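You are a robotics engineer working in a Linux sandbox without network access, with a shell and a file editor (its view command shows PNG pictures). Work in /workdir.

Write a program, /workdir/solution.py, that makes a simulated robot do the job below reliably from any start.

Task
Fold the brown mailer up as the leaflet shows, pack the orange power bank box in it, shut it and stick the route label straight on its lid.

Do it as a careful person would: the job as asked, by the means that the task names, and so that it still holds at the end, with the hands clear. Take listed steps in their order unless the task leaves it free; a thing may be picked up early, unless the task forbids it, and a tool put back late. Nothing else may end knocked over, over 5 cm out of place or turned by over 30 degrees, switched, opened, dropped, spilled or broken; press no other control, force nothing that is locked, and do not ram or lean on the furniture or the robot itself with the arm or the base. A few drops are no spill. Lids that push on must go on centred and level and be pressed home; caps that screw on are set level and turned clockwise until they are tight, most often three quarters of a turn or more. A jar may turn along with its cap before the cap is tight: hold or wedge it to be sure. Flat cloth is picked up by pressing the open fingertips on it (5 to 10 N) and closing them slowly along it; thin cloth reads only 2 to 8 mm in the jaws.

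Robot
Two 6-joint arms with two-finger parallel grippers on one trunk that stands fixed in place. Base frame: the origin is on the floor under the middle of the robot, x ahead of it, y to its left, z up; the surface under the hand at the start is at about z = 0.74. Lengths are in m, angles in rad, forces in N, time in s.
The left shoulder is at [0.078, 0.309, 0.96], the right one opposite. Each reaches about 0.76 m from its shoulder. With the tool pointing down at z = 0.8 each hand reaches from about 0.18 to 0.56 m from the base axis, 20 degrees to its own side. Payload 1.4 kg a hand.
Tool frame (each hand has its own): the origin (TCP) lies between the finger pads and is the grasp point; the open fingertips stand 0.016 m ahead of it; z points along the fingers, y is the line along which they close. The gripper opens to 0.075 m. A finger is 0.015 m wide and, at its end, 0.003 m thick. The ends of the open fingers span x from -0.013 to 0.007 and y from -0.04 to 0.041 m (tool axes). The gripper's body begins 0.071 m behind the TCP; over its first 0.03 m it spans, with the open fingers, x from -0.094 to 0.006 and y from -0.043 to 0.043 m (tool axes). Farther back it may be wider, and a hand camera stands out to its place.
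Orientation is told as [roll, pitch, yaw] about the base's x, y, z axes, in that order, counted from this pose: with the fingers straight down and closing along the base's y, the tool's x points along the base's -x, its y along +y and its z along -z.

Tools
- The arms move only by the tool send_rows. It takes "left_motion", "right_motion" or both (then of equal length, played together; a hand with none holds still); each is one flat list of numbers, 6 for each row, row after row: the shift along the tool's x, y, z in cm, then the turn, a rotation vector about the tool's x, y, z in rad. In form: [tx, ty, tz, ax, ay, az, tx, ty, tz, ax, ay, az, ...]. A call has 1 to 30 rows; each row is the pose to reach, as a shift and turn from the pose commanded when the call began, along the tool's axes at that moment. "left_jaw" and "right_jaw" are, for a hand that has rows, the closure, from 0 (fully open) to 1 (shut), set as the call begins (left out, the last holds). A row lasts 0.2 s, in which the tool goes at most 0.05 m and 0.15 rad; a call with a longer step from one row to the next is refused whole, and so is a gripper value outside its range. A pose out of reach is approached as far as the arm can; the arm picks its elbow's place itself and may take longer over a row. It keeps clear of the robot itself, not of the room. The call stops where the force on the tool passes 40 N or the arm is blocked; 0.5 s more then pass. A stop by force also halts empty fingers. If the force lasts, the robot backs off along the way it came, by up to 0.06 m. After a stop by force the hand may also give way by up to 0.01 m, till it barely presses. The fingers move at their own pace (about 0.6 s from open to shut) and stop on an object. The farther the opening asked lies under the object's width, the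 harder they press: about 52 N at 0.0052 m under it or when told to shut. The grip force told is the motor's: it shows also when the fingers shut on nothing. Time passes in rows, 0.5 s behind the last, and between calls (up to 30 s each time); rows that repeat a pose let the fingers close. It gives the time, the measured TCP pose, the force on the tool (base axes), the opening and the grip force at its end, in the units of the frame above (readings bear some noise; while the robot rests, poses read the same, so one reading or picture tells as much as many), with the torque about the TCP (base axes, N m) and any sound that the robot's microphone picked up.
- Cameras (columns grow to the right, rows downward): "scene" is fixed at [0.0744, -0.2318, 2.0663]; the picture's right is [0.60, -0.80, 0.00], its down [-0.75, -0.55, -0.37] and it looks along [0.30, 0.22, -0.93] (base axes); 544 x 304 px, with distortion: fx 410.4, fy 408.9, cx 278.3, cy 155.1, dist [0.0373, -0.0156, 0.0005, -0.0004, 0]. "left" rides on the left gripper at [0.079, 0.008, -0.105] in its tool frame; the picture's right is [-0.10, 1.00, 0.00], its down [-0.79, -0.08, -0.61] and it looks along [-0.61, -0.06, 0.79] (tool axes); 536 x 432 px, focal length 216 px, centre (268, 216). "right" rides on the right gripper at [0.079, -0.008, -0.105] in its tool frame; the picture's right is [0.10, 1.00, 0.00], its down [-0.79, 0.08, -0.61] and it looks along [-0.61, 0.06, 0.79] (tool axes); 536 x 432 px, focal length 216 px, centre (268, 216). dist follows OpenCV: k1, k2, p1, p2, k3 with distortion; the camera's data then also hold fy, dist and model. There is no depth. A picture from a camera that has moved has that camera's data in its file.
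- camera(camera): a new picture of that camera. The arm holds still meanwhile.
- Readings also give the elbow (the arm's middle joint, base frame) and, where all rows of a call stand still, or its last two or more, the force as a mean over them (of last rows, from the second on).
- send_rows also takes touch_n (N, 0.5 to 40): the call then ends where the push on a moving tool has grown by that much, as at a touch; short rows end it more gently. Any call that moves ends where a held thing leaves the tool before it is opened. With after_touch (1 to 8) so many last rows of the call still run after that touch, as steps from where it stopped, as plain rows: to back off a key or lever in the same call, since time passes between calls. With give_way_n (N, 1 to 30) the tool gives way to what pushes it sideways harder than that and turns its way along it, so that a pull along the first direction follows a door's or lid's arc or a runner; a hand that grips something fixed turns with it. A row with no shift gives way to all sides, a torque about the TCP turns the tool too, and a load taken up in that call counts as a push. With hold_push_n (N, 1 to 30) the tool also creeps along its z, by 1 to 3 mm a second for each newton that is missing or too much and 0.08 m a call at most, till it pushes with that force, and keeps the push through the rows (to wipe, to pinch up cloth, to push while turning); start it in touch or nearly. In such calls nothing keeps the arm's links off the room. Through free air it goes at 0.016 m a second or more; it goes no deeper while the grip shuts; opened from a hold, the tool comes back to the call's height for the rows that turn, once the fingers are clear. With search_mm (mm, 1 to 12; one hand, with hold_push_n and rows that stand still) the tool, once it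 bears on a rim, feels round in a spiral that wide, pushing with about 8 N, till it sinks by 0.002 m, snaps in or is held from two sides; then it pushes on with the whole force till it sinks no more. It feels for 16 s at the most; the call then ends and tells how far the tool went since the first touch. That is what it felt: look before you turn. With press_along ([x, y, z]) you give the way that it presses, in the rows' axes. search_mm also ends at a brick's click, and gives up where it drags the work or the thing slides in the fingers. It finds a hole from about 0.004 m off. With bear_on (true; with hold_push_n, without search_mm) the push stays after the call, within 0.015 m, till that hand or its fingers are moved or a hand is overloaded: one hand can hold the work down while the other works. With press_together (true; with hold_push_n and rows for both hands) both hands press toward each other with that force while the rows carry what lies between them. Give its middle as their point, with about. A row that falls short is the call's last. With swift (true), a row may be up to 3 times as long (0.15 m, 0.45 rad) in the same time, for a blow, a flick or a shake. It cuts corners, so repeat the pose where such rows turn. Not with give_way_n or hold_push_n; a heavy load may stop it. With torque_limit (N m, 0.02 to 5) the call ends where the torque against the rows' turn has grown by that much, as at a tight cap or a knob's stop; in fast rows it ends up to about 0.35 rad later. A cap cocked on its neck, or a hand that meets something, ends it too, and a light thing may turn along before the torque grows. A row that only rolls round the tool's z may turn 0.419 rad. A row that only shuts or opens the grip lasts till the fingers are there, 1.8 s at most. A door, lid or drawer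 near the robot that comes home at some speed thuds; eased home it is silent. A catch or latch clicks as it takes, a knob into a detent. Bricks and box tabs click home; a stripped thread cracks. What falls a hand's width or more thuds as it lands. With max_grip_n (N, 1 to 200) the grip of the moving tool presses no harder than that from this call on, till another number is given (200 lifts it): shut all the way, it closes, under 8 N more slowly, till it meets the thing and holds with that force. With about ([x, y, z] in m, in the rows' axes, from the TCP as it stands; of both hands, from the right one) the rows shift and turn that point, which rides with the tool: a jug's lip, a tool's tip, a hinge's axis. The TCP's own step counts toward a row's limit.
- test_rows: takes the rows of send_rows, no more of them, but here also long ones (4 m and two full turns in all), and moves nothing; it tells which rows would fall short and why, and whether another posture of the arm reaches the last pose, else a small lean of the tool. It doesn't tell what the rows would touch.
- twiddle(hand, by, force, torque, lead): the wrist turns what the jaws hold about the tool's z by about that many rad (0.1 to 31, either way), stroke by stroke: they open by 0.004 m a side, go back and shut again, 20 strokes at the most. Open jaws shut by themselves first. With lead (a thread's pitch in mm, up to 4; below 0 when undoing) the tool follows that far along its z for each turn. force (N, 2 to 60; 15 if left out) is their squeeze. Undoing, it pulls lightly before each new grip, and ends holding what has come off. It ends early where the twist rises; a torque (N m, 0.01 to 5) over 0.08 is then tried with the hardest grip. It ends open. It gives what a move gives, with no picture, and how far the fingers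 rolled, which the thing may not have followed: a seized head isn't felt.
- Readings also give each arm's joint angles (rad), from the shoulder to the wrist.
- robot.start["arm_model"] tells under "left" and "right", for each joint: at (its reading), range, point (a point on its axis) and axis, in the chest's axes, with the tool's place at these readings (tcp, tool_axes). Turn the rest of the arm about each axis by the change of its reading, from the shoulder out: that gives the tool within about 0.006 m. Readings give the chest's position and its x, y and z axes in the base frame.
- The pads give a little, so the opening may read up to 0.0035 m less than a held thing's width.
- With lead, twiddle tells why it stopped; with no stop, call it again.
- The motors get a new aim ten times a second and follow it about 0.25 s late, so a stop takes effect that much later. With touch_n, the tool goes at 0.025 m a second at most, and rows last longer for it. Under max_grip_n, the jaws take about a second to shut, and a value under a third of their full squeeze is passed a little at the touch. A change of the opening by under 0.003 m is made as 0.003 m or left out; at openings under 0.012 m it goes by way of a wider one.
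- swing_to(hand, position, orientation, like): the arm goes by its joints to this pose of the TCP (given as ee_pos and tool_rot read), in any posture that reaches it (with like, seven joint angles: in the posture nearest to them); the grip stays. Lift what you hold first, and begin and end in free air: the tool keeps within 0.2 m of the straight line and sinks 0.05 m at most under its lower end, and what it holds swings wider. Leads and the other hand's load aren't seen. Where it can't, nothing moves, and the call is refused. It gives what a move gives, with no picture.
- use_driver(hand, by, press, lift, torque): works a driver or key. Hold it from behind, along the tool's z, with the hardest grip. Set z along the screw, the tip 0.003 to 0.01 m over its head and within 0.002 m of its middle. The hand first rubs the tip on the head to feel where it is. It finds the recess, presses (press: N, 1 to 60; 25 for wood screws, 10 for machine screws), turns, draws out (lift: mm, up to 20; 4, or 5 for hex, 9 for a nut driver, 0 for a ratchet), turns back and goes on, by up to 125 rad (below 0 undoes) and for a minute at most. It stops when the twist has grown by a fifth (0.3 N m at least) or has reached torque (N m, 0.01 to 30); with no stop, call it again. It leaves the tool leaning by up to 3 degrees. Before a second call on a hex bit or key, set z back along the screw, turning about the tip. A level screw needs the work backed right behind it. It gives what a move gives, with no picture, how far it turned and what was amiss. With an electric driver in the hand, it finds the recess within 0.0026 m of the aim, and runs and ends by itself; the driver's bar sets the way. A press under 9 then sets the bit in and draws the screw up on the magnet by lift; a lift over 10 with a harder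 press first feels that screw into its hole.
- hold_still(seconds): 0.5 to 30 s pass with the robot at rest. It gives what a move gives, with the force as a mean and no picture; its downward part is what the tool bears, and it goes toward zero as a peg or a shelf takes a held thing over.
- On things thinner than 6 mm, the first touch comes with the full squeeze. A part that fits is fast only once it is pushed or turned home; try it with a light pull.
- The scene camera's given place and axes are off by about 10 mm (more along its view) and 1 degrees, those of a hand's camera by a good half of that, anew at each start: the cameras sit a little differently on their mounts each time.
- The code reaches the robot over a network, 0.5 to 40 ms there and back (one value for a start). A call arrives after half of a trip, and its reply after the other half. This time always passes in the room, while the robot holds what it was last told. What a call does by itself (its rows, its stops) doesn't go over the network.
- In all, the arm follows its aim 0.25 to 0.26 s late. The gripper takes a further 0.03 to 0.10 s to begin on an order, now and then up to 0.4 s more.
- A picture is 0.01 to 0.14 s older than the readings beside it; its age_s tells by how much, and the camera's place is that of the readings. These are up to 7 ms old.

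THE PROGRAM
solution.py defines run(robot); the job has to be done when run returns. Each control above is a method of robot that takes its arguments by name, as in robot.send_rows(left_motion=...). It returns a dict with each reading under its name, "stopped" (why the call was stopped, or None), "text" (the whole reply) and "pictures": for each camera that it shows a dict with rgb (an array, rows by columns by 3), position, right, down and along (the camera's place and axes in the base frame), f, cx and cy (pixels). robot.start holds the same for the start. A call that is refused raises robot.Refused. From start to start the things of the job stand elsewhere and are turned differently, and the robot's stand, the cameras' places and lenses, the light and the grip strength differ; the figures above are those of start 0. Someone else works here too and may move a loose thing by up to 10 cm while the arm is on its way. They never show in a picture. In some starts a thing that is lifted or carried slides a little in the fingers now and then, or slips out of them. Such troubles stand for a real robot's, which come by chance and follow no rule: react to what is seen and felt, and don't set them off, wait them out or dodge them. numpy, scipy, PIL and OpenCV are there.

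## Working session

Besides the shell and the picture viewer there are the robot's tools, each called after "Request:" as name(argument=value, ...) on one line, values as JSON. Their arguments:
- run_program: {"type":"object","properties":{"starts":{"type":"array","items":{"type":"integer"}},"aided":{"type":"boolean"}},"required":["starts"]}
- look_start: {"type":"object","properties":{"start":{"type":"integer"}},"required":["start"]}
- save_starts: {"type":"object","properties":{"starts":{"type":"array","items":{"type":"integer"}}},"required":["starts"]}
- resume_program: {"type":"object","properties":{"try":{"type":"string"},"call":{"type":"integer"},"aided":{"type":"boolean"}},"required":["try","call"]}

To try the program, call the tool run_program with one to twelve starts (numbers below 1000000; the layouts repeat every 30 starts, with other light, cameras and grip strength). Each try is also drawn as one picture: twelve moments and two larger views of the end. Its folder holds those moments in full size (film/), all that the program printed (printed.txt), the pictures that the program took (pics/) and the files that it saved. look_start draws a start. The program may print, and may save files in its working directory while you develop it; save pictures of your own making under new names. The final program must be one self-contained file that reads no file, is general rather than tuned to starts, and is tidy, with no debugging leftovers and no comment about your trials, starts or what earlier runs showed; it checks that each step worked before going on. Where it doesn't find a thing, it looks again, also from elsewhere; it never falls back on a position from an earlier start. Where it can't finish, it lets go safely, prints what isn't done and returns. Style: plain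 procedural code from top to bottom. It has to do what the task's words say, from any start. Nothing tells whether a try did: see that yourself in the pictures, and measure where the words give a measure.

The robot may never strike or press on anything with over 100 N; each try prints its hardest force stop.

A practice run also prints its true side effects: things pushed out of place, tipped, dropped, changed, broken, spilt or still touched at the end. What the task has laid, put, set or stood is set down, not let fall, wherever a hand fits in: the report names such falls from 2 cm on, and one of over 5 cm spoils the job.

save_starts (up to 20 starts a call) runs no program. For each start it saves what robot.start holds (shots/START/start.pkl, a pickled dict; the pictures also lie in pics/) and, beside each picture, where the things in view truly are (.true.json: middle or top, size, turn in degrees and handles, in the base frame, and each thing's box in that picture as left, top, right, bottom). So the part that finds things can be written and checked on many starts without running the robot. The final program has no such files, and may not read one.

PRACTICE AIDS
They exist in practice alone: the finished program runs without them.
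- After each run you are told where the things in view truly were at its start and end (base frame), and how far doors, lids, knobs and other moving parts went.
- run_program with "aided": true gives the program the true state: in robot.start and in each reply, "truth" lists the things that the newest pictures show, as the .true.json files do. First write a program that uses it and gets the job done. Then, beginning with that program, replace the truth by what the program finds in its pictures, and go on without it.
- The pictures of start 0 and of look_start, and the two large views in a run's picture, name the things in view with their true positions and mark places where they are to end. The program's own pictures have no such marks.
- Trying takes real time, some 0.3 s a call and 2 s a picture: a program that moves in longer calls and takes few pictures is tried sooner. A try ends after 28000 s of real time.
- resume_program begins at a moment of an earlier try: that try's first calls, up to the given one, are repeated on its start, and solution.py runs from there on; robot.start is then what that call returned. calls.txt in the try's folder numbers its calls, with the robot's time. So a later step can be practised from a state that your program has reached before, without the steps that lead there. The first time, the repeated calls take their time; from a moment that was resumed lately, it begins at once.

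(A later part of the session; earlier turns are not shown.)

```bash
cd /workdir; cat ops.py
```

```text
"""dev: candidate operations"""
from harness import *
LEN={'front':59.7,'tuck':54.1}
def crease_frame(name,box=None,folds=None):
    out=OUTWARD[name]
    return panel_poses(folds or S.folds,S.box if box is None else box)[PANELS[name][0]]@pose(CREASE[name],np.array([out,np.cross(Z,out),Z]).T)
def ray(a): return np.array([cos(a),0,sin(a)])
def across(a,side,lean=0): return pointing(-ray(a)*cos(lean)+Y*sin(lean),side*Y)
def Q(h,w): return posture(h,pose_of(w))
def shifted(w,d,push=None): return way(w.p+d,w.R,w.tip,w.push if push is None else push)
def strain(h):
    arm=S.arm[h]; e=arm.aim+arm.lead-arm.read; return (e*1e3).astype(int)
def tips(h,name='front'):
    g=S.arm[h].gap; T=inverse(crease_frame(name,true_box()))@tool_pose(h); return '%d %s %.1f gap %.1f F %.1f'%(S.robot.n,name,true_folds()[name],g,S.arm[h].squeeze),apply(T,[[0,g/2,16],[0,-g/2,16]]).ravel()
def ease(h,ways,gap=0,blocks=None,other=None,detail=False):
    """least room (mm) along waypoints"""
    q=posture(h,np.array([pose_of(w) for w in ways]))
    if np.isnan(q).any(): return -200
    aims=motor_aims(h,q,TIP,np.array([w.push for w in ways])); m=np.minimum.reduce([joint_margin(q),joint_margin(aims),(q[:,2]-.55)/3])
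    b=arm_balls(h,q,gap); a=arm_balls(h,aims,gap); body=(b[0][:,6:],b[1][6:])
    s=[150*m,gap_to_trunk(a)-8,gap_to_table(body)+8,gap_to_blocks(b,obstacles())-5]
    if blocks: s.append(gap_to_blocks(body,blocks)+8)
    if other: s.append(np.minimum(gap_to_balls(b,other),gap_to_balls(a,other))-8)
    if detail: return np.round(np.min(s,1))
    s=np.min(s,0); return s.min() if s.min()>25 else s.min()-2*np.log(np.exp((s.min()-s)/10).sum())
def choose(f,cost=lambda **k:0,**opts):
    best=max(((min(f(**k),25)-cost(**k),i,k) for i,k in enumerate(dict(zip(opts,v)) for v in itertools.product(*opts.values()))),key=lambda x:x[0])
    print('   chose',{k:v for k,v in best[2].items() if len(opts[k])>1},'%.0f'%f(**best[2])); return best[2]
def held(name,r,v,side,lean,a,P=0,box=None,folds=None):
    return placed(crease_frame(name,box,folds),[way(Y*v+r*ray(a),across(a,side,lean),push=(0,0,-P))])[0]
def between(A,B,t,turns=0):
    return on_table(*(A[:2,3]*(1-t)+B[:2,3]*t),yaw_of(A)+t*(wrap(yaw_of(B)-yaw_of(A))+360*turns))
def anchor(name,v,side,lean,t,gap,z,P,b,outer=0.,N=0):
    R=across(90+t,side,lean); tip=np.array([0,-side*(gap/2+1.25*(1+np.sign(t))),16]); shift=np.array([0,side*outer*gap,0])
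    return placed(crease_frame(name),[way(Y*v+[-b-1.25*(1+np.sign(t)),0,z]+R@shift,R,tip+shift,(-N,0,-P))])[0]
def land(h,name,v,side,lean,t,P):
    G=LEN[name]+15.3; b=11.8; W=lambda z,P=0,o=0:anchor(name,v,side,lean,t,G,z,P,b,o)
    travel(h,Q(h,W(35)),G); move({h:[W(6)]},40); settle(h,.7); move({h:[W(-3),W(1.5,P,.2*(t<0))]},30)
def pinch(h,name,v,side,lean):
    L=LEN[name]; t0=max(-2.3,min(S.folds[name]-8,0)); land(h,name,v,side,lean,t0,17); c=L+6.3
    W=lambda t,gap,z=1.5,P=17,o=0:anchor(name,v,side,lean,t,gap,z,P,7.8,o)
    move({h:[W(t0,c,o=.2*(t0<0))]*2},jaws={h:L+2.3}); print(*tips(h,name)[:1],end='; ')
    move({h:[W(t0+t,c-t/15) for t in (4,10,18,25,32)]},40); wait(5); print(*tips(h,name)[:1],end='; ')
    move({h:[W(t0+32,c,P=4),W(t0+32,75,50,0)]},jaws={h:75}); wait(1); show('off'); sync()
def gather(h,name,v,side,lean):
    L=LEN[name]; land(h,name,v,side,lean,0,12)
    for g,b in ((L+1,9),(L-5,7),(L-12,5),(L-22,4),(18,4)):
        move({h:[anchor(name,v,side,lean,0,g+1,1.5,12,b,N=3)]}); set_jaws(h,g); print('%.0f/%.0fN'%(true_folds()[name],S.arm[h].squeeze),end=' ')
    move({h:[held(name,3,v,side,lean,90)]},40); set_jaws(h,0,25); wait(.5); print(*tips(h,name)); S.folds[name]=90; show('gripped',h)
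def drop(h,name,v,side,lean):
    F=crease_frame(name); w=held(name,5,v,side,lean,90); move({h:[w]},40); set_jaws(h,75,200); move({h:[shifted(w,F[:3,0]*14),shifted(w,F[:3,0]*14+Z*65)]},80); S.folds[name]=50
def seize_ways(name,v,side,lean,e,depth=24):
    F=crease_frame(name); r=LEN[name]-depth; R=across(e,side,lean); p=Y*v+r*ray(S.folds[name])
    return placed(F,[way(p+(depth+15)*ray(e),R),way(p,R)])
def seize(h,name,v,side,lean,e,depth=24):
    a,b=seize_ways(name,v,side,lean,e,depth); travel(h,Q(h,a),45); settle(h); move({h:[b]},60); set_jaws(h,0,25); wait(.5); show('seized gap %.1f'%S.arm[h].gap,h)
def flap_ways(name,v,side,lean): return [anchor(name,v,side,lean,t,70,1.5,17,10) for t in (0,32)]
def overfold(h,name,v,side,lean,top,seconds):
    r=LEN[name]-24; A=np.linspace(90,top,5); move({h:[held(name,r,v,side,lean,a,2) for a in A]},60); show('over',h); wait(seconds); show('held')
    S.folds[name]=.735*top-17; move({h:[held(name,r,v,side,lean,a,1) for a in np.linspace(top,S.folds[name],5)]},60); show('back',h)
def let_go(h,gap=30,back=45):
    T=forward(h,S.arm[h].q); set_jaws(h,gap,200); move({h:[way(apply(T,[0,0,16-back]),T[:3,:3])]},80)
def bank_way(T,side,lean,up=0): return placed(T,[way([0,0,-7+up],pointing(-Z*cos(lean)+X*sin(lean),side*X))])[0]
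def move_bank(h,goal):
    T=S.bank[0]; S.bank=None
    k=choose(lambda side,lean,flip:ease(h,[bank_way(B,side,lean,u) for B in (T,goal@pose([0,0,0],turn(Z,flip))) for u in (0,60)],70),lambda lean,**k:.1*abs(lean),side=[1,-1],lean=[-25,-12,0,12,25],flip=[0,180])
    goal=goal@pose([0,0,0],turn(Z,k.pop('flip'))); W=lambda B,u:bank_way(B,up=u,**k)
    travel(h,Q(h,W(T,55)),75); settle(h); move({h:[W(T,0)]},60); set_jaws(h,0,15); wait(.5); print('bank gap',S.arm[h].gap,S.arm[h].squeeze)
    move({h:[W(T,60)]},80); travel(h,Q(h,W(goal,60))); move({h:[W(goal,6)]},60); move({h:[W(goal,-3)]},25); let_go(h,75,55); S.bank=(goal,np.array([55,25,15.]))
def balls_of(h,w,gap): return arm_balls(h,Q(h,w),gap)
def search(room,tries=300,**options):
    """An option is a list of values or a tuple (low, best, high)."""
    random=np.random.default_rng(0); spans={n:o for n,o in options.items() if isinstance(o,tuple)}; pool=[]
    for i in range(tries):
        k={n:o[random.integers(len(o))] if n not in spans else o[1] if i<8 and i<2*len(options)-2*len(spans)+1 else random.uniform(o[0],o[2]) for n,o in options.items()}
        if i>tries/3:
            a,b,c=(pool[j][1] for j in (random.integers(3),random.integers(8),random.integers(12)))
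            k={**a,**{n:float(np.clip(a[n]+.7*(b[n]-c[n])+random.normal(0,(o[2]-o[0])/30),o[0],o[2])) for n,o in spans.items()}}
        pool.append((min(room(**k),25)-sum(5*abs(k[n]-o[1])/(o[2]-o[0]) for n,o in spans.items()),k)); pool.sort(key=lambda p:-p[0])
        if pool[0][0]>24: break
    k=pool[0][1]; print('   chose',{n:round(v) if n in spans else v for n,v in k.items() if len(options[n])>1},'%.0f'%room(**k)); return k
def insist(h,most=12):
    arm=S.arm[h]; T=tool_pose(h); lacking=arm.q-posture(h,T); d=np.linalg.norm(apply(forward(h,arm.q),TIP)-apply(T,TIP)); print('   insist %.1f'%d)
    if d>1.5: send({h:[arm.aim+lacking*min(1,most/d)]})
def straddle_way(v,side,lean,z=1.5,P=12,t=3): return anchor('front',v,side,lean,t,75,z,P,25)
def prop_ways(v,side,lean,e=56):
    return placed(crease_frame('front'),[way(Y*v+[x,0,z],across(a,side,lean),push=(0,0,-P)) for x,z,a,P in ((-18,85,68,0),(-28,40,64,0),(-31,5,e,0),(-31,-2,e,0),(-31,3,e,12))])
def press_back(kh,kp,h='left',o='right',top=154):
    P=plough_ways(kh['v']*-1,**kp,top=142); H=prop_ways(**kh); travel(h,Q(h,P[1]),0)
    travel(o,Q(o,H[0]),0); move({o:H[1:]},50); show('hold',o)
    move({h:P[2:5]},70)
    x=drive(h,P[5:],25); show('over',h)
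    drive(h,[press_way(kh['v']*-1,kp['side'],kp['lean1'],a) for a in (150,top)],28,extra=x); show('deep',h); print(strain(h)); wait(10); show('held')
    move({h:[P[9],P[8],P[7],shifted(P[6],0,np.zeros(3)),shifted(P[5],0,np.zeros(3))]},60)
    move({h:[shifted(P[5],-P[5].R[:,2]*40+40*Z,np.zeros(3))]}); show('off'); move({o:[H[2],shifted(H[2],-H[2].R[:,2]*50),H[0]]}); show('out')
def press_way(v,side,lean,a):
    return placed(crease_frame('back'),[way(Y*v+47*ray(a)+4.5*ray(a-90),across(10+(a-60)*.42,side,lean),push=ray(a+90)*(a-50)/17)])[0]
def carry_ways(v,side,lean,goal,turns=0):
    a=S.folds['front']; return [held('front',36,v,side,lean,a,box=pose(4*Z)@between(S.box,goal,t,turns)) for t in np.linspace(0,1,7)]+[held('front',36,v,side,lean,a,1,box=goal)]
def turn_box(goal,hands=HANDS):
    k=search(lambda h,**k:min(ease(h,seize_ways('front',**k,e=S.folds['front']),30,panel_blocks(S.folds,S.box)[2:5])-8,ease(h,carry_ways(**k,goal=goal),0),ease(h,carry_ways(**k,goal=goal)[-1:],0,panel_blocks(S.folds,goal)[2:5])-8),h=list(hands),v=[-28,28],side=[1,-1],lean=(-35,0,35)); h=k.pop('h'); park(OTHER[h])
    seize(h,'front',**k,e=S.folds['front']); move({h:carry_ways(**k,goal=goal)},80); S.box=goal; show('carried',h); let_go(h); show('off'); sync()
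SIGN={'+':1,'-':-1}
def holder(m,lean=30,v=50): s=SIGN[m]; return dict(v=-s*v,side=-s,lean=s*lean)
def hold(o,m):
    k=holder(m); seize(o,'front',**k,e=S.folds['front']); move({o:[held('front',36,**k,a=90,P=4)]},40); S.folds['front']=90
def ear_ways(wall,m,top=153,e0=52,e1=58,lean=0,roll=0,roll0=0):
    s=SIGN[m]; name=wall+' ear'+m; T=panel_poses(S.folds,S.box)[wall]@pose(CREASE[name]); up=OUTWARD[wall]; out=s*X; a0=S.folds[name]
    def R(t): e=e0+(e1-e0)*t; return S.box[:3,:3]@pointing(-out*cos(e)-Z*sin(e)+up*np.tan(np.radians(lean*t)),Z)@turn(Z,roll0+(roll-roll0)*t)
    d=lambda a:T[:3,:3]@(out*cos(a)+Z*sin(a)); o=apply(T,-12*up)
    w=[way(o+r*d(a0)+b*d(a0-90)+z*Z,R(0)) for r,b,z in ((75,16,40),(37,12,0))]
    return w+[way(o+33*d(a)+6*d(a-90),R(np.clip((a-30)/100,0,1)),push=d(a+90)*a/70) for a in np.r_[(a0+40)/2,np.linspace(40,top,6)]]
def blocks_of(*names): return [b for n,b in zip(NAMES,panel_blocks(S.folds,S.box)) if n.rstrip('+-') in names]
def fold_ear(h,wall,m):
    o=OTHER[h]; k=search(lambda **k:ease(h,ear_ways(wall,m,**k),0,blocks_of('lid','wing','tuck','back'),arm_balls(o,S.arm[o].q,3))+5,600,e0=(42,52,65),e1=(40,55,70),lean=(-10,0,40),roll=(-110,0,110),roll0=(-110,0,110))
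    P=ear_ways(wall,m,**k); travel(h,Q(h,P[0]),0); move({h:P[1:5]},70); drive(h,P[5:]+P[-1:],10); show('over',h); wait(8)
    e=shifted(P[5],0,np.zeros(3)); move({h:[P[7],P[6],e,shifted(e,S.box[:3,0]*SIGN[m]*45+20*Z)]},70); show('off'); sync()
def roll_ways(m,lean=35):
    s=SIGN[m]; F=crease_frame('outer'+m); side=-s; l=s*lean; W=lambda p,e,share,gap=0,push=(0,0,0):way(p,across(e,side,l*share),[0,side*(gap/2+1.3)*(gap>0),16],push)
    def under(a,b):
        p=59*ray(a)+6.8*ray(a+b/2)+33*ray(a+b); return p+4*ray(a+b-90)
    L=lambda a,r:r*ray(a)+3*ray(a-90)
    return [placed(F,w) for w in ([W([150,0,35],40,0),W([140,0,4],40,0)],[W([102,0,2],40,0)],
        [W(under(a,b),36,t,0,ray(a+b+90)*a/60) for a,b,t in ((15,5,0),(30,15,.1),(45,25,.3),(58,38,.5))],
        [W(L(a,r),e,t,40,p) for a,r,e,t,p in ((62,52,35,.6,(-1,0,0)),(80,48,48,.8,(-1,0,0)),(88,47,65,1,(-1,0,-1)),(89,42,90,1,(0,0,-3)))],
        [W(L(90,30),90,1,28,(-1,0,-3))],[W(L(90,20),90,1,16,(0,0,-2))],[W(L(90,18),90,1,9,(0,0,-1))])]
def nudge_ways(m,e,lean,roll):
    s=SIGN[m]; F=crease_frame('back'); R=S.box[:3,:3]@pointing(-s*X*cos(e)-Z*sin(e)-Y*np.tan(np.radians(lean)),-Y)@turn(Z,roll); a=S.folds['back']
    return [way(apply(F,-s*v*Y+44*ray(a)+b*ray(a-90)),R,push=S.box[:3,1]*-P) for v,a,b,P in ((125,a,22,0),(68,a,18,0),(68,92,5,3))]
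def nudge(h,m):
    o=OTHER[h]; after={**S.folds,'back':92}
    k=search(lambda **k:min(ease(h,nudge_ways(m,**k)[:2],0,panel_blocks(S.folds,S.box)),ease(h,nudge_ways(m,**k)[2:],0,panel_blocks(after,S.box))),600,e=(8,20,50),lean=(-5,10,35),roll=(-110,0,110))
    P=nudge_ways(m,**k); travel(h,Q(h,P[0]),0); move({h:P[1:]},50); show('nudged',h); wait(2); move({h:P[1::-1]},50); show('off'); sync()
def roll_up(h,o,m):
    P=roll_ways(m); k=holder(m); travel(h,Q(h,P[0][0]),0); move({h:P[0][1:]},60); settle(h)
    move({o:[held('front',36,**k,a=76,box=pose(32*Z)@S.box)]},50); show('lifted')
    move({h:P[1]},60); move({o:[held('front',36,**k,a=90,box=pose(4*Z)@S.box),held('front',36,**k,a=90,P=4)]},50); show('down',h); look(h); sync(); P=roll_ways(m)
    move({h:P[2]},60); show('up',h)
    move({h:P[3][:1]},60,{h:40},max_grip_n=200); show('open',h); move({h:P[3][1:3]},50); show('r1',h); move({h:P[3][3:]},50); show('r2',h)
def fork_way(m,r,gap,e=90,push=(0,0,0),lean=35):
    s=SIGN[m]; return placed(crease_frame('outer'+m),[way([2,0,57],across(e,-s,s*lean),[0,-s*gap/2,16-(57-r)/cos(lean)],push)])[0] if 0 else placed(crease_frame('outer'+m),[way(np.array([2,0,57])-(57-r)*ray(e),across(e,-s,s*lean),[0,-s*gap/2,16],push)])[0]
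def G(h): return ' %.1f %.0fN'%(S.arm[h].gap,S.arm[h].squeeze)
def roll_in(h,o,m):
    move({h:[fork_way(m,32,28,94,(0,0,-3))]},30,{h:28}); show('r3',h); move({h:[fork_way(m,22,18,100,(0,0,-2))]},30,{h:20}); show('r4'+G(h),h)
    set_jaws(h,0,8); wait(1); show('r5'+G(h),h); snap()
def rock(h,m):
    for r,g,e,P in ((24,14,92,0),(25,11,84,0),(22,10,90,3),(18,10,96,8),(14,10,92,12)): move({h:[fork_way(m,r,g,e,(0,0,-P))]},30); show('e%d'%e+G(h),h)
    set_jaws(h,0,20); wait(1); show('sq'+G(h),h); look(h); move({h:[fork_way(m,20,10)]},30)
    let_go(h,26,60); show('off'); sync()
def plough_ways(v,side,lean0,lean1,top=134):
    F=crease_frame('back',folds={**S.folds,'back':0}); V=Y*v
    w=[way(V+[x,0,z],across(e,side,l)) for x,z,e,l in ((235,70,32,lean0),(195,55,22,lean0),(130,42,15,(lean0+lean1)/2),(31,38,10,lean1))]
    w+=[way(V+47*ray(a)+4.5*ray(a-90),across(10+(a-60)*.42,side,lean1),push=ray(a+90)*(a-50)/17) for a in np.linspace(70,top,6)]
    return placed(F,w)
def back_off(h):
    T=forward(h,S.arm[h].q); move({h:[way(apply(T,TIP)-25*T[:3,2]+45*Z,T[:3,:3])]},80,{h:min(75,S.arm[h].gap+25)},max_grip_n=200)
def retry(h,f,*a,**k):
    for i in range(3):
        try: return f(h,*a,**k)
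        except Failed as e: print('RETRY',S.robot.n,f.__name__,str(e)[:80]); back_off(h); wait(1); sync()
    raise Failed('gave up')

def top_ways(m,e,lean,side):
    s=SIGN[m]; R=pointing(-s*X*cos(e)-Z*sin(e)+Y*np.tan(np.radians(lean)),side*s*X)
    return placed(S.box,[way([s*84.5,-8,z],R,push=(0,0,-P)) for z,P in ((90,0),(61,0),(62,12))])
def press_top(h,m):
    o=OTHER[h]; k=search(lambda **k:ease(h,top_ways(m,**k),30,panel_blocks(S.folds,S.box),arm_balls(o,S.arm[o].q,3)),e=(70,90,100),lean=(-5,0,15),side=[1,-1])
    P=top_ways(m,**k); travel(h,Q(h,P[0]),30); settle(h); move({h:P[1:]},40); wait(1); show('top',h); move({h:P[1::-1]}); show('off')
def wall_way(m,box,r=24,lean=35,P=0,gap=9):
    s=SIGN[m]; return placed(box,[way([s*84.8,0,r],pointing(Y*sin(lean)-Z*cos(lean),-Y),push=(0,0,-P))])[0]
def grip_wall(h,m):
    travel(h,Q(h,wall_way(m,S.box,80)),36); settle(h); move({h:[wall_way(m,S.box)]},60); set_jaws(h,0,25); wait(.5); show('wall'+G(h),h)
def carry_wall(h,m,goal):
    move({h:[wall_way(m,pose(5*Z)@between(S.box,goal,t)) for t in np.linspace(0,1,4)]+[wall_way(m,goal,P=4)]},80); S.box=goal; show('carried',h)
def tilted(m,a):
    c=np.array([SIGN[m]*90,0,0]); R=turn(Y,SIGN[m]*a); return S.box@pose(c-R@c,R)
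def roll_up2(h,o,m):
    P=roll_ways(m); n={'+':'-','-':'+'}[m]; travel(h,Q(h,P[0][0]),0); move({h:P[0][1:]},60); settle(h)
    move({o:[wall_way(n,tilted(n,9),P=1)]},50); show('lifted')
    move({h:P[1]},60); move({o:[wall_way(n,S.box,P=4)]},50); show('down',h); look(h); sync(); P=roll_ways(m)
    move({h:P[2]},60); show('up',h)
    move({h:P[3][:1]},60,{h:40},max_grip_n=200); show('open',h); move({h:P[3][1:3]},50); show('r1',h); move({h:P[3][3:]},50); show('r2',h)
def roll_in2(h,m):
    move({h:[fork_way(m,28,28,90,(0,0,-3))]},30,{h:28}); show('r3',h); x=drive(h,[fork_way(m,16,24,90,(0,0,-2))]*2,10); show('r4'+G(h),h)
    move({h:[fork_way(m,16,10)]*3},30,{h:0},x,max_grip_n=22); wait(1); show('sq'+G(h),h)
    move({h:[fork_way(m,14,10,90,(0,0,-12))]},30); show('down'+G(h),h); move({h:[fork_way(m,16,10)]},30); let_go(h,26,65); show('off'); sync()
def aim_camera(h,point,distance,direction):
    def W(roll,a,b):
        C=pointing(from_rotvec([a,b,0])@unit(direction),X)@turn(Z,roll); T=pose(point-C[:,2]*distance,C)@inverse(S.arm[h].mount); return way(apply(T,TIP),T[:3,:3])
    k=search(lambda **k:ease(h,[W(**k)],75,panel_blocks(S.folds,S.box)),roll=(-180,90,180),a=(-.3,0,.3),b=(-.3,0,.3)); travel(h,Q(h,W(**k)),75); look(h)
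def aimed(h,p,bearing,e,roll,push=(0,0,0)):
    """Shut tip at p (mailer frame); the hand stands toward `bearing`, e above level; roll is the wrist's."""
    f=-S.box[:3,:3]@[cos(e)*cos(bearing),cos(e)*sin(bearing),sin(e)]; p=apply(S.box,p)
    n=np.cross(Z,p-f*(16+LINKS[5,2])-S.arm[h].foot[:3,3]); return way(p,pointing(f,np.cross(n,f))@turn(Z,roll),push=S.box[:3,:3]@push)
def twist_ways(name,v,side,lean,top,lid=None,r=26):
    a0,l0=S.folds[name],S.folds['lid']; lid=l0 if lid is None else lid
    W=[held(name,r,v,side,lean,a0+(top-a0)*t,folds={**S.folds,'lid':l0+(lid-l0)*min(1,2*t)}) for t in np.linspace(0,1,9)]
    return [shifted(W[0],-W[0].R[:,2]*55)]+W
def twist_plan(name,top,tries=400,hands=HANDS):
    s=SIGN.get(name[-1]); others=[b for n,b in zip(NAMES,panel_blocks(S.folds,S.box)) if n!=name]
    def room(h,**k):
        P=twist_ways(name,top=top,**k); return min(ease(h,P,5,others),ease(h,P[:2],36,others))
    if s: return search(room,tries,h=list(hands),v=[0],side=[s],lean=tuple(sorted((-s*25,-s*45,-s*68))))
    return search(room,tries,h=list(hands),v=(-25,0,25),side=[1,-1],lean=(-45,0,45))
def twist(name,top,seconds,rest):
    k=twist_plan(name,top); h=k.pop('h'); park(OTHER[h]); P=twist_ways(name,top=top,**k)
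    travel(h,Q(h,P[0]),36); settle(h); move({h:P[1:2]},60); set_jaws(h,0,25); wait(.5); show('seized'+G(h),h)
    move({h:P[2:]},80); show('over',h); wait(seconds); show('held'); S.folds[name]=top; move({h:twist_ways(name,top=rest,**k)[2:]},80); let_go(h,20,55); show('off'); sync()
    if getattr(S,'dry',0): S.folds[name]=rest
def on_lid(lam,r,x,off=4.5): return np.array([x,51.5-r*sin(lam)+off*cos(lam),60.5+r*cos(lam)+off*sin(lam)])
def on_tuck(lam,tau,r,x,off=4.5): return on_lid(lam,99.7,x,0)+on_lid(lam+tau,r,0,off)-[0,51.5,60.5]
def lid_ways(h,b0,e0,r0,b1,e1,r1,x=-35):
    l0=S.folds['lid']; W=[]
    for lam,r,off,F in ((l0,85,25,0),((l0+25)/2,85,4.5,.5),(25,72,4.5,1.3),(48,58,4.5,2),(56,58,4.5,2),(63,60,4.5,2.5),(76,70,4.5,3),(90,75,2,6)):
        t=np.clip((lam-l0)/(63-l0),0,1); W.append(aimed(h,on_lid(lam,r,x,off),b0+(b1-b0)*t,e0+(e1-e0)*t,r0+(r1-r0)*t,-F*np.array([0,cos(lam),sin(lam)])))
    return W
def tuck_ways(h,b,e,r,x=30):
    t0=S.folds['tuck']; W=[]
    for lam,tau,off,F in ((48,t0,30,0),(48,t0+8,4.5,.5),(48,92,4.5,2),(48,116,4.5,3),(56,116,4.5,3),(63,115,4.5,3),(63,100,25,0)):
        W.append(aimed(h,on_tuck(lam,tau,35,x,off)+Z*15*(off==25),b,e,r,-F*np.array([0,cos(lam+tau),sin(lam+tau)])))
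    return W
def close_plan(h='left',o='right',tries=600):
    B=lambda lam,tau:panel_blocks({**S.folds,'lid':lam,'tuck':tau},S.box); t0=S.folds['tuck']; l0=S.folds['lid']; BB=[B(l,t) for l,t in ((l0,t0),(25,t0),(56,116),(90,90))]
    def room(**k):
        P=lid_ways(h,**k); return min([ease(h,P)]+[ease(h,[P[i]],0,b) for i,b in zip((0,2,4,7),BB)])
    kl=search(room,tries,b0=(110,150,185),e0=(10,30,60),r0=(-110,0,110),b1=(110,160,210),e1=(35,55,75),r1=(-110,0,110)); L=lid_ways(h,**kl)
    kt=search(lambda **k:ease(o,tuck_ways(o,**k),0,BB[2],balls_of(h,L[4],0)),tries//2,b=(-130,-80,-40),e=(25,40,55),r=(-110,0,110)); return L,tuck_ways(o,**kt)
def close_lid(h='left',o='right'):
    L,T=close_plan(h,o); travel(h,Q(h,L[0]),0); move({h:L[1:3]},60); show('l25',h); move({h:L[3:4]},60); show('l48',h); S.folds['lid']=48; look('scene')
    travel(o,Q(o,T[0]),0); look(o); move({o:T[1:4]},50); show('t116',o); snap()
    for i in (4,5): move({h:[L[i]],o:[T[i]]},30); show('both',o)
    move({h:L[6:7],o:T[6:]},40); show('in',h); move({h:L[7:]},30); show('home',h); wait(8); show('held')
    move({h:[shifted(L[7],40*Z,np.zeros(3))]}); show('off'); wait(3); show('later'); sync()

def tuck_grip(v,side,lean,tau,lid,P=0,r=28):
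    w=held('tuck',r,v,side,lean,tau,folds={**S.folds,'lid':lid}); return shifted(w,0,-P*S.box[:3,:3]@[0,-sin(lid)*.6,cos(lid)])
def tuck_off(v,side,lean,tau,lid):
    w=tuck_grip(v,side,lean,tau,lid,r=58); return shifted(w,-w.R[:,2]*(8+abs(lean)/3))
def tuck_hold_ways(v,side,lean,slant,lid,top):
    t0,l0=S.folds['tuck'],S.folds['lid']; a=(t0+1.2*slant,l0-.2*slant)
    return [tuck_off(v,side,lean,*a),tuck_grip(v,side,lean,*a)]+[tuck_grip(v,side,lean,(t0+slant)*(1-t)+top*t,l0*(1-t)+lid*t,min(6.5,25*t,4.6/max(.3,sin(lid+(t0+slant)*(1-t)+top*t)))) for t in np.linspace(0,1,6)]
def pull_ways(v,side,lean,**k): return [tuck_grip(v,side,lean,*a) for a in ((85,-3,4.5),(68,12,3.5),(58,28,2),(62,8,1))]+[tuck_off(v,side,lean,62,8)]
def wing_ways(m,b0,e0,r0,b1,e1,r1,h,top=153,H=52):
    s=SIGN[m]; T=inverse(S.box)@panel_poses(S.folds,S.box)['lid']@pose([s*76.8,110.5+H,1.5]); a0=S.folds['wing'+m]; d=lambda a:T[:3,:3]@[s*cos(a),0,sin(a)]; o=T[:3,3]
    def W(p,t,F=np.zeros(3)): return aimed(h,p,90-s*(90+b0+(b1-b0)*t),e0+(e1-e0)*t,r0+(r1-r0)*t,F)
    return [W(o+r*d(a0)+b*d(a0-90),0) for r,b in ((85,22),(40,16))]+[W(o+37*d(a)+6*d(a-90),np.clip((a-30)/110,0,1),d(a+90)*a/70) for a in np.r_[(a0+40)/2,np.linspace(40,top,6)]]
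def fold_wing(h,m,keep=False):
    o=OTHER[h]; s=SIGN[m]; dry=getattr(S,'dry',0); park(h)
    def room(**k):
        P=tuck_hold_ways(**k); B=[b for n,b in zip(NAMES,panel_blocks({**S.folds,'lid':k['lid']},S.box)) if n[:3] in ('lid','win')]
        return min(ease(o,P+pull_ways(**k)*keep,10,blocks_of('front','outer')),ease(o,P[:2],60,blocks_of('wing','lid')),ease(o,P[-1:],3,B))
    k=search(room,500,v=(-35,0,35),side=[1,-1],lean=(-60,0,60),slant=(0,5,38),lid=(-22,-16,-10),top=(104,108,112) if keep else (60,90,105))
    P=tuck_hold_ways(**k); travel(o,Q(o,P[0]),60); settle(o); move({o:P[1:2]},60); show('at',o); move({o:P[2:3]},30,{o:25}); set_jaws(o,0,25); wait(.5); show('seized'+G(o),o)
    move({o:P[3:]},70); show('tuck',o); sync()
    if dry: S.folds.update(tuck=k['top'],lid=k['lid'])
    look('scene'); kk=search(lambda **k:ease(h,wing_ways(m,h=h,**k),0,blocks_of('lid','tuck','outer','top','front'),balls_of(o,P[-1],3)),500,b0=(-25,-5,8),e0=(10,30,60),r0=(-110,0,110),b1=(0,20,50),e1=(0,20,50),r1=(-110,0,110))
    W=wing_ways(m,h=h,**kk); travel(h,Q(h,W[0]),0); look(h); move({h:W[1:5]},70); show('half',h); drive(h,W[5:]+W[-1:],10); show('over',h); look(o); wait(6); show('held')
    e=shifted(W[5],0,np.zeros(3)); move({h:[W[7],W[6],e,shifted(e,S.box[:3,0]*s*45)]},70); show('off'); look(h)
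    if dry: S.folds.update({'wing'+m:90})
    if keep: snap(); P=pull_ways(**k); move({o:P[:-1]},60); show('pulled',o); set_jaws(o,24,200); move({o:P[-1:]}); sync(); dry and S.folds.update(tuck=62,lid=5); return
    g=lambda t,P:tuck_grip(k['v'],k['side'],k['lean'],t,k['lid'],P); rest=.735*k['top']-18; move({o:[g(rest+20,4),g(rest,0)]},70); set_jaws(o,24,200); move({o:[tuck_off(k['v'],k['side'],k['lean'],rest,k['lid'])]}); show('let go'); sync()
    if dry: S.folds.update({'tuck':rest})
def bank_grip(T,side,lean,x,up=0): return placed(T,[way([x,0,-3+up],pointing(-Z*cos(lean)+X*sin(lean),side*X))])[0]
def pack_bank(h):
    T=S.bank[0]; S.bank=None; goal=lambda flip:S.box@pose([0,0,18],turn(Z,flip)); B=blocks_of('lid','wing','tuck','outer','top','inner')
    k=search(lambda flip,**k:min(ease(h,[bank_grip(T,up=u,**k) for u in (0,60)],75),ease(h,[bank_grip(goal(flip),up=u,**k) for u in (0,40,80)],52,B)),side=[1,-1],flip=[0,180],lean=(-35,0,35),x=(-12,0,12))
    goal=goal(k.pop('flip')); W=lambda B,u:bank_grip(B,up=u,**k)
    travel(h,Q(h,W(T,55)),75); settle(h); move({h:[W(T,0)]},60); set_jaws(h,0,15); wait(.5); print('bank gap',S.arm[h].gap,S.arm[h].squeeze)
    move({h:[W(T,60)]},80); S.arm[h].load=np.c_[apply(inverse(pose_of(W(T,0)))@T,[[x,0,0] for x in (-35,0,35)]),[28]*3]
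    travel(h,Q(h,W(goal,80))); S.arm[h].load=np.zeros((0,4)); settle(h); look(h); move({h:[W(goal,6)]},60); move({h:[W(goal,-3)]},25); show('in',h); set_jaws(h,60,200); move({h:[W(goal,80)]},80); show('off')
    print(S.robot.truth['orange power bank box']); sync()
SHUT=((25,77,32,4.5,2,0),(45,88,30,4.5,2.5,0),(52,64,32,10,0,2),(52,64,43,7,0,2),(52,82,43,4.5,1.3,2),(52,100,43,4.5,2.2,2.3),(52,118,42,4.5,3,3),(59,118,39,4.5,3,3),(66,112,35,4.5,2.7,3))
def lid_ways(h,b0,e0,r0,x=-40):
    return [aimed(h,on_lid(lam,r,x,off),b0,e0,r0,-F*np.array([0,cos(lam),sin(lam)])) for lam,r,off,F in [(S.folds['lid'],42,18,0)]+[(l,40,2.5+6*(F==0),F) for l,*_,F in SHUT]+[(78,50,2.5,3),(90,64,1.5,7)]]
def tuck_ways(h,b,e,r,x=-15):
    l0,t0=S.folds['lid'],S.folds['tuck']
    return [aimed(h,on_tuck(lam,tau,rr,x,off)+Z*20*(off==30),b,e,r,-F*np.array([0,cos(lam+tau),sin(lam+tau)])) for lam,tau,rr,off,F,_ in [(l0,t0,34,22,0,0),(l0,t0,34,5,0,0),*SHUT,(66,105,35,30,0,0)]]
def close_lid(h='left',o='right'):
    B=lambda lam,tau:panel_blocks({**S.folds,'lid':lam,'tuck':tau},S.box); BB=[B(l,t) for l,t in ((S.folds['lid'],S.folds['tuck']),(25,77),(59,118),(90,90))]
    def room(**k):
        P=lid_ways(h,**k); return min([ease(h,P)]+[ease(h,[P[i]],0,b) for i,b in zip((0,1,8,11),BB)])
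    L=lid_ways(h,**search(room,400,b0=(110,170,200),e0=(25,50,70),r0=(-110,0,110)))
    def room(**k):
        P=tuck_ways(o,**k); return min([ease(o,P)]+[ease(o,[P[i]],0,b,balls_of(h,L[j],0)) for i,j,b in zip((1,2,9),(0,1,8),BB)])
    T=tuck_ways(o,**search(room,400,b=(-50,-35,-20),e=(38,50,65),r=(-110,0,110)))
    travel(h,Q(h,L[0]),0); look(h); travel(o,Q(o,T[0]),0); settle(o); look(o); show('ready',o); snap(); move({o:T[1:2]},50)
    for i in range(len(SHUT)): move({h:[L[i+1]],o:[T[i+2]]},40); show('both %s %s'%(SHUT[i][:2],np.round(apply(inverse(S.box)@tool_pose(h),TIP)-apply(inverse(S.box),L[i+1].p))),o)
    move({h:L[-2:-1],o:T[-1:]},40); show('in',h); move({h:L[-1:]},30); show('home',h); wait(8); show('held')
    move({h:[shifted(L[-1],40*Z,np.zeros(3))]}); show('off'); wait(3); show('later'); sync()
```

```bash
cd /workdir; cat src/d_vision.py src/e_calibrate.py; cat build.py
```

```text
# ---------------------------------------------------------------- seeing the mailer

def list_edges():
    """Points along the panels' edges on the flat blank, their outward normals and their panels."""
    points, normals, owners = [], [], []
    for index, name in enumerate(NAMES):
        outline = np.array(PANELS[name][3], float)
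        for a, b in zip(outline, np.roll(outline, -1, 0)):
            length = np.linalg.norm(b - a)
            if length > 7.5:
                for t in np.linspace(3 / length, 1 - 3 / length, int(length / 4)):
                    points.append([*(a + (b - a) * t), CARD / 2])
                    normals.append([(b - a)[1] / length, (a - b)[0] / length, 0])
                    owners.append(index)
    return np.array(points), np.array(normals), np.array(owners)


def draw_blank():
    """A map of the flat blank, a pixel a millimetre, that tells the panel at each place."""
    plan = np.full((560, 560), -1, np.int16)
    for index, name in enumerate(NAMES):
        cv2.fillPoly(plan, [np.round((np.array(PANELS[name][3]) + 279.5) * 16).astype(np.int32)], index, shift=4)
    return plan


def list_carriers():
    """carriers[i, j] tells whether the crease of panel j moves panel i."""
    carriers = np.eye(len(NAMES), dtype=bool)
    for i, name in enumerate(NAMES[1:], 1):
        carriers[i] |= carriers[NAMES.index(PANELS[name][0])]
    return carriers


EDGE_POINTS, EDGE_NORMALS, EDGE_OWNERS = list_edges()
PLAN = draw_blank()
CARRIERS = list_carriers()


def lens_pose(picture):
    u, _, vt = np.linalg.svd(np.array([picture['right'], picture['down'], picture['along']]).T)
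    return pose(np.array(picture['position']) * 1e3, u @ vt)


def view_of(picture, camera, T):
    return SimpleNamespace(camera=camera, T=T, rgb=np.asarray(picture['rgb'], np.float32),
                           focal=np.array([picture['f'], picture.get('fy', picture['f'])]),
                           centre=np.array([picture['cx'], picture['cy']]) - 0.5,
                           dist=np.array(picture.get('dist', [0.0] * 5)))


def look(camera):
    """Take a picture; it comes with the best guess of where the camera was."""
    picture = S.robot.camera(camera=camera)['pictures'][camera]
    return view_of(picture, camera, S.scene if camera == 'scene' else tool_pose(camera) @ S.arm[camera].mount)


def project(view, points):
    """Pixels and depths of points."""
    local = (points - view.T[:3, 3]) @ view.T[:3, :3]
    depth = np.maximum(local[..., 2], 1)
    x, y = np.clip(local[..., 0] / depth, -3, 3), np.clip(local[..., 1] / depth, -3, 3)
    k1, k2, p1, p2, k3 = view.dist
    r = np.minimum(x * x + y * y, 1)
    grow = 1 + r * (k1 + r * (k2 + r * k3))
    bent = [x * grow + 2 * p1 * x * y + p2 * (r + 2 * x * x), y * grow + p1 * (r + 2 * y * y) + 2 * p2 * x * y]
    return np.stack(bent, -1) * view.focal + view.centre, local[..., 2]


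def sample(image, pixels):
    """Values at pixels, in between them too; 0 outside the picture."""
    where = [pixels[..., 1], pixels[..., 0]]
    if image.ndim == 2:
        return map_coordinates(image, where, order=1)
    return np.stack([map_coordinates(image[..., k], where, order=1) for k in range(image.shape[2])], -1)


def is_card(rgb):
    r, g, b = np.moveaxis(rgb + 1, -1, 0)
    return (r > 1.08 * g) & (r < 1.62 * g) & (g > 1.33 * b) & (r > 58)


def is_table(rgb):
    r, g, b = np.moveaxis(rgb + 1, -1, 0)
    return (g > 1.35 * r) & (b > 1.2 * r) & (b < 1.45 * g) & (g > 22)


def first_hits(poses, eye, points):
    """Along rays from the eye through points: the first panel met (or -1), and how far away it is."""
    rays = unit(points - eye)
    local = inverse(poses)
    origins = local[:, :3, :3] @ eye + local[:, :3, 3]
    directions = rays @ np.swapaxes(local[:, :3, :3], 1, 2)
    reach = (CARD / 2 - origins[:, 2:]) / (directions[..., 2] + 1e-9)
    places = np.clip(origins[:, None, :2] + directions[..., :2] * reach[..., None] + 280, 0, 559).astype(int)
    reach[(PLAN[places[..., 1], places[..., 0]] != np.arange(len(poses))[:, None]) | (reach < 0)] = np.inf
    return np.where(np.isfinite(reach.min(0)), reach.argmin(0), -1), reach.min(0)


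def visible_edges(view, box, folds):
    """The edge points that a view shows: place, panel, pixel, outward direction in the picture, and what is behind."""
    poses = np.array(list(panel_poses(folds, box).values()))
    eye, R = view.T[:3, 3], poses[EDGE_OWNERS, :3, :3]
    points = np.einsum('nij,nj->ni', R, EDGE_POINTS) + poses[EDGE_OWNERS, :3, 3]
    normals, faces = np.einsum('nij,nj->ni', R, EDGE_NORMALS), R[:, :, 2]
    facing = ((eye - points) * faces).sum(1)
    points = points - faces * (np.sign(facing * ((eye - points) * normals).sum(1)) * CARD / 2)[:, None]
    across = unit(np.cross(np.cross(normals, faces), points - eye))
    across *= np.sign((across * normals).sum(1))[:, None]
    pixels, depth = project(view, points)
    distance = np.linalg.norm(points - eye, axis=1)
    _, nearest = first_hits(poses, eye, points)
    behind, beyond = first_hits(poses, eye, points + across * np.maximum(4, 3 * depth / view.focal[0])[:, None])
    along = unit(project(view, points + np.cross(normals, faces))[0] - pixels + 1e-9)
    outward = along[:, ::-1] * [1, -1]
    outward *= np.sign((outward * (project(view, points + across)[0] - pixels)).sum(1))[:, None]
    size = np.array(view.rgb.shape[1::-1])
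    keep = (depth > 30) & (nearest > distance - 8) & (pixels > 2).all(1) & (pixels < size - 3).all(1)
    keep &= (behind < 0) | (beyond > distance + 10)
    return SimpleNamespace(points=points[keep], owners=EDGE_OWNERS[keep], pixels=pixels[keep],
                           outward=outward[keep], clear=behind[keep] < 0)


def measure_edges(view, edges, reach):
    """How far outward of each edge point, in pixels, the picture goes from card to table; and where it does."""
    offsets = np.arange(-reach - 3, reach + 3.01, 0.5)
    colours = sample(view.rgb, edges.pixels[:, None] + edges.outward[:, None] * offsets[:, None])
    warmth = colours[..., 0] - 0.8 * colours[..., 1]
    step = warmth[:, 4:-8] - warmth[:, 8:-4]
    fitting = is_card(colours[:, :-12]) & is_table(colours[:, 12:]) & edges.clear[:, None]
    k = (step * fitting / (1 + (offsets[6:-6] / reach) ** 2))[:, 1:-1].argmax(1) + 1
    n = np.arange(len(k))
    a, b, c = step[n, k - 1], step[n, k], step[n, k + 1]
    return offsets[k + 6] + 0.25 * np.clip((a - c) / np.minimum(a - 2 * b + c, -1e-6), -2, 2), fitting[n, k] & (b > 8)


def edge_rates(view, edges, box, folds):
    """How the edges move outward in the picture with the camera's twist, the mailer's twist and its creases."""
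    here = edges.points
    gradient = np.stack([((project(view, here + 0.1 * axis)[0] - edges.pixels) * edges.outward).sum(1) / 0.1
                         for axis in (X, Y, Z)], -1)
    camera = -np.c_[gradient, np.cross(here - view.T[:3, 3], gradient)]
    whole = np.c_[gradient, np.cross(here - box[:3, 3], gradient)]
    creases = [np.cross(here - apply(T, CREASE[name]), gradient) @ T[:3, :3] @ np.cross(OUTWARD[name], Z)
               for name, T in panel_poses(folds, box).items()]
    return camera, np.c_[whole, (np.radians(creases).T * CARRIERS[edges.owners])[:, 1:]]


def spreads(mm, degrees):
    return np.maximum(np.r_[np.broadcast_to(mm, 3), np.radians(np.broadcast_to(degrees, 3))], 1e-5)


def fit_mailer(views, box, folds, box_spread, fold_spread, camera_spread, reaches=(12, 8, 6, 4, 3, 3)):
    """Fit the mailer's pose, its creases and the cameras' poses to the edges in some views.

    The spreads say how far each may be from what is given. The views' poses are changed in place.
    """
    spread = np.r_[box_spread, [fold_spread.get(name, 0.3) for name in NAMES[1:]], np.tile(camera_spread, len(views))]
    shared, guesses, x = 5 + len(NAMES), [view.T for view in views], np.zeros(len(spread))
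    fit = SimpleNamespace(box=box, folds=dict(folds))
    for reach in reaches:
        rates, misses, owners, expected = [], [], [], []
        for i, view in enumerate(views):
            edges = visible_edges(view, fit.box, fit.folds)
            miss, found = measure_edges(view, edges, reach)
            rate = np.zeros((len(miss), len(x)))
            rate[:, shared + 6 * i:shared + 6 * i + 6], rate[:, :shared] = edge_rates(view, edges, fit.box, fit.folds)
            rates.append(rate[found])
            misses.append(miss[found])
            owners.append(edges.owners[found])
        J, miss, step = np.vstack(rates), np.concatenate(misses), np.zeros(len(x))
        for scale in (reach / 2, reach / 3, reach / 5, reach / 6):
            weight = 0.5 / (1 + ((miss - J @ step) / scale) ** 2) / max(1, reach / 4) ** 2
            information = (J.T * weight) @ J + np.diag(spread ** -2.0)
            step = np.linalg.solve(information, J.T @ (weight * miss) - x / spread ** 2)
        x += step
        fit.box = nudged(box, x[:6])
        fit.folds = {name: folds[name] + change for name, change in zip(NAMES[1:], x[6:])}
        for i, view in enumerate(views):
            view.T = nudged(guesses[i], x[shared + 6 * i:shared + 6 * i + 6])
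    good = np.abs(miss - J @ step) < 0.8
    fit.count, fit.share = good.sum(), good.sum() / max(len(good), 1)
    fit.counts = dict(zip(NAMES, np.bincount(np.concatenate(owners)[good], minlength=len(NAMES))))
    fit.covariance = np.linalg.inv(information)
    return fit


def search_mailer(view, box, folds, shifts, yaws):
    """Of all these shifts over the table and turns of the mailer, the one that best matches its outline."""
    blur = max(1.0, 0.4 * np.diff(shifts[:2])[0] * view.focal[0] / np.linalg.norm(view.T[:3, 3] - box[:3, 3]))
    card, table = (cv2.GaussianBlur(mask.astype(np.float32), (0, 0), blur) for mask in (is_card(view.rgb), is_table(view.rgb)))
    grid = np.stack(np.meshgrid(shifts, shifts, [0]), -1).reshape(-1, 1, 3)
    best = (-1, box)
    for yaw in yaws:
        turned = nudged(box, np.r_[0, 0, 0, Z * np.radians(yaw)])
        edges = visible_edges(view, turned, folds)
        pick = np.flatnonzero(edges.clear)[::3]
        pixels, margin = project(view, edges.points[pick] + grid)[0], edges.outward[pick] * (1 + 1.5 * blur)
        score = (sample(card, pixels - margin) * (sample(table, pixels + margin) + 0.3 - 0.3 * sample(card, pixels + margin))).sum(1)
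        if score.max() > best[0]:
            best = (score.max(), nudged(turned, np.r_[grid[score.argmax(), 0], 0, 0, 0]))
    return best[1], best[0]


# ---------------------------------------------------------------- calibrating the arms on the flat blank

FINGERTIPS = np.array([[5.5, -39.4, 16], [5.5, 39.4, 16]])     # the corners that the hand's camera sees
ZERO_SPREAD = np.array([8, 12, 12, 60, 30, 50]) * 1e-3


def wake_up(robot):
    S.robot, S.arm = robot, {}
    S.scene = lens_pose(robot.start['pictures']['scene'])
    S.box, S.folds = pose([0, 0, -1e4]), {name: 0.0 for name in NAMES[1:]}
    S.feeder = S.bank = S.leaflet = None
    S.carrying = False
    for hand in HANDS:
        S.arm[hand] = SimpleNamespace(foot=FOOT[hand], zero=np.zeros(6), sag=SAG, friction=FRICTION, lost=False)
    take_readings(robot.start)
    for hand in HANDS:
        arm = S.arm[hand]
        arm.mount = arm.given_mount = inverse(told_pose(hand, arm.read)) @ lens_pose(robot.start['pictures'][hand])
        restart_from_readings(hand)
        arm.lost = True


def viewing_postures(hand, count):
    """Postures, as unlike as may be, from which the hand's camera sees much of the blank."""
    random = np.random.default_rng(1)
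    n = 3000
    tilt, bearing, roll = 45 * np.sqrt(random.random(n)), random.uniform(0, 360, n), random.uniform(0, 360, n)
    R = turn(Z, bearing) @ turn(Y, tilt) @ turn(Z, roll) @ DOWN
    middle = apply(S.box, [0, 50, 0])
    T = pose(middle + random.uniform([-220, -250, 95], [120, 250, 190], (n, 3)), R)
    q = posture(hand, T)
    camera = T @ S.arm[hand].mount
    usable = joint_margin(q) > 0.15
    usable &= (unit(middle - camera[:, :3, 3]) * (camera[:, :3, :3] @ unit([0, -0.3, 1]))).sum(1) > cos(27)
    q = q[usable]
    q = q[clearance(hand, q, OPEN, obstacles()) > 35]
    if len(q) < count:
        raise Failed(f'the {hand} hand cannot look at the blank')
    scaled, chosen = q * [1.5, 0.7, 0.7, 1, 1.5, 1], [q[:, 5].argmin()]
    while len(chosen) < count:
        chosen.append(np.linalg.norm(scaled[:, None] - scaled[chosen], axis=2).min(1).argmax())
    return sorted(q[chosen], key=lambda p: p[5])


def find_fingertips(views):
    """The pixels of the open fingertips: the ends of what never shows card in the hand's pictures."""
    warmth = np.max([cv2.GaussianBlur(view.rgb[..., 0] - view.rgb[..., 2], (0, 0), 0.7) for view in views], 0)
    guesses = project(SimpleNamespace(**{**vars(views[0]), 'T': S.arm[views[0].camera].mount}), FINGERTIPS)[0]
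    tips = []
    for guess in guesses:
        grid = guess + np.stack(np.meshgrid(np.arange(-40, 40, 0.25), np.arange(-35, 45, 0.25)), -1)
        patch = sample(warmth, grid)
        _, parts = cv2.connectedComponents((patch < 0.55 * np.percentile(patch, 70) + 5).astype(np.uint8))
        finger = parts == np.bincount(parts[-1], weights=parts[-1] > 0).argmax()
        rows, columns = np.nonzero(finger)
        end = rows < rows.min() + 8
        if rows.min() == 0 or not 8 < end.sum() / 4 < 80:
            return None
        tips.append([grid[0, 0, 0] + columns[end].mean() / 4, grid[rows.min(), 0, 1]])
    return np.array(tips)


def solve_calibration(sightings, tips, blank):
    """Find the arms' errors, the cameras' mounts and the blank's pose that explain all the sightings.

    With the tool down in front of its shoulder, an arm reads its position nearly right, whatever its errors.
    """
    trusted = {hand: pose(np.array([[300, 300, 800], [450, 300, 800], [350, 300, 950]]) * [1, -SIDE[hand], 1], DOWN)
               for hand in HANDS}

    def unpack(x):
        for hand, part in zip(HANDS, x[3:].reshape(2, -1)):
            arm = S.arm[hand]
            arm.zero, arm.sag = part[:6] * ZERO_SPREAD, SAG * (1 + 0.2 * part[6:12])
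            arm.mount = nudged(arm.given_mount, part[12:18] * spreads(7, 1))
            arm.foot = nudged(FOOT[hand], part[18:] * spreads([20, 10, 10], [0.2, 0.4, 0]) - [0, 0, 0, 0, 0.015, 0])
        return on_table(*(blank[:2, 3] + 25 * x[:2]), yaw_of(blank) + 1.5 * x[2])

    def misses(x):
        box, parts = unpack(x), [x]
        for hand in HANDS:
            q = motor_angles(hand, trusted[hand])
            parts.append((forward(hand, q + misreading(hand, q)) - trusted[hand])[:, :3, 3].ravel() / 3)
            own = [s for s in sightings if s.view.camera == hand]
            if own:
                read = np.array([s.read for s in own])
                tools = forward(hand, read + misreading(hand, read) - BACKLASH * np.array([s.heading for s in own]))
                cameras = blank @ inverse(box) @ tools @ S.arm[hand].mount
                parts += [s.whiten @ difference(camera, s.view.T) for s, camera in zip(own, cameras)]
            if tips.get(hand) is not None:
                lens = SimpleNamespace(**{**vars(own[0].view), 'T': S.arm[hand].mount})
                parts.append((project(lens, FINGERTIPS)[0] - tips[hand]).ravel() * 1.5)
        return np.concatenate(parts)

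    result = least_squares(misses, np.zeros(51), loss='soft_l1', f_scale=2, max_nfev=20)
    box = unpack(result.x)
    for hand in HANDS:
        S.arm[hand].q = S.arm[hand].aim + misreading(hand, S.arm[hand].aim)
    return box, np.sqrt(np.mean(result.fun ** 2))


def sight_blank(hand, blank):
    """Where the hand's camera is, told by the blank's outline; None if that is not plain to see."""
    view = look(hand)
    found, _ = search_mailer(view, S.box, S.folds, np.arange(-64, 65, 8), (-8, -4, 0, 4, 8))
    view.T = blank @ inverse(found) @ view.T
    fit = fit_mailer([view], blank, S.folds, spreads(0, 0), {}, spreads(25, 7), (20, 14, 10, 6, 4, 3, 3))
    arm = S.arm[hand]
    lag = arm.aim + arm.lead - arm.read
    if fit.count < 70 or fit.share < 0.85 or np.abs(lag).max() > 0.06:
        return None
    covariance = fit.covariance[-6:, -6:] + np.diag(spreads(0.7, 0.15) ** 2)
    return SimpleNamespace(view=view, read=arm.read, heading=np.sign(arm.lead), lag=lag,
                           whiten=np.linalg.inv(np.linalg.cholesky(covariance)))


def calibrate():
    blank, sightings, tips = S.box, [], {}
    for hand in HANDS:
        for q in viewing_postures(hand, 10):
            travel(hand, q, OPEN)
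            sighting = sight_blank(hand, blank)
            if sighting:
                sightings.append(sighting)
                if len(sightings) % 3 == 1:
                    S.box, _ = solve_calibration(sightings, tips, blank)
        own = [s for s in sightings if s.view.camera == hand]
        tips[hand] = find_fingertips([s.view for s in own]) if len(own) > 4 else None
        S.arm[hand].friction = np.median([FRICTION, FRICTION] + [np.abs(s.lag) for s in own], 0)
        park(hand)
    S.box, misfit = solve_calibration(sightings, tips, blank)
    return sightings, tips, misfit


import glob,sys
def source(): return ''.join(open(f).read() for f in sorted(glob.glob('/workdir/src/*.py')))
if __name__=='__main__': open(sys.argv[1] if len(sys.argv)>1 else '/workdir/core.py','w').write(source())
```

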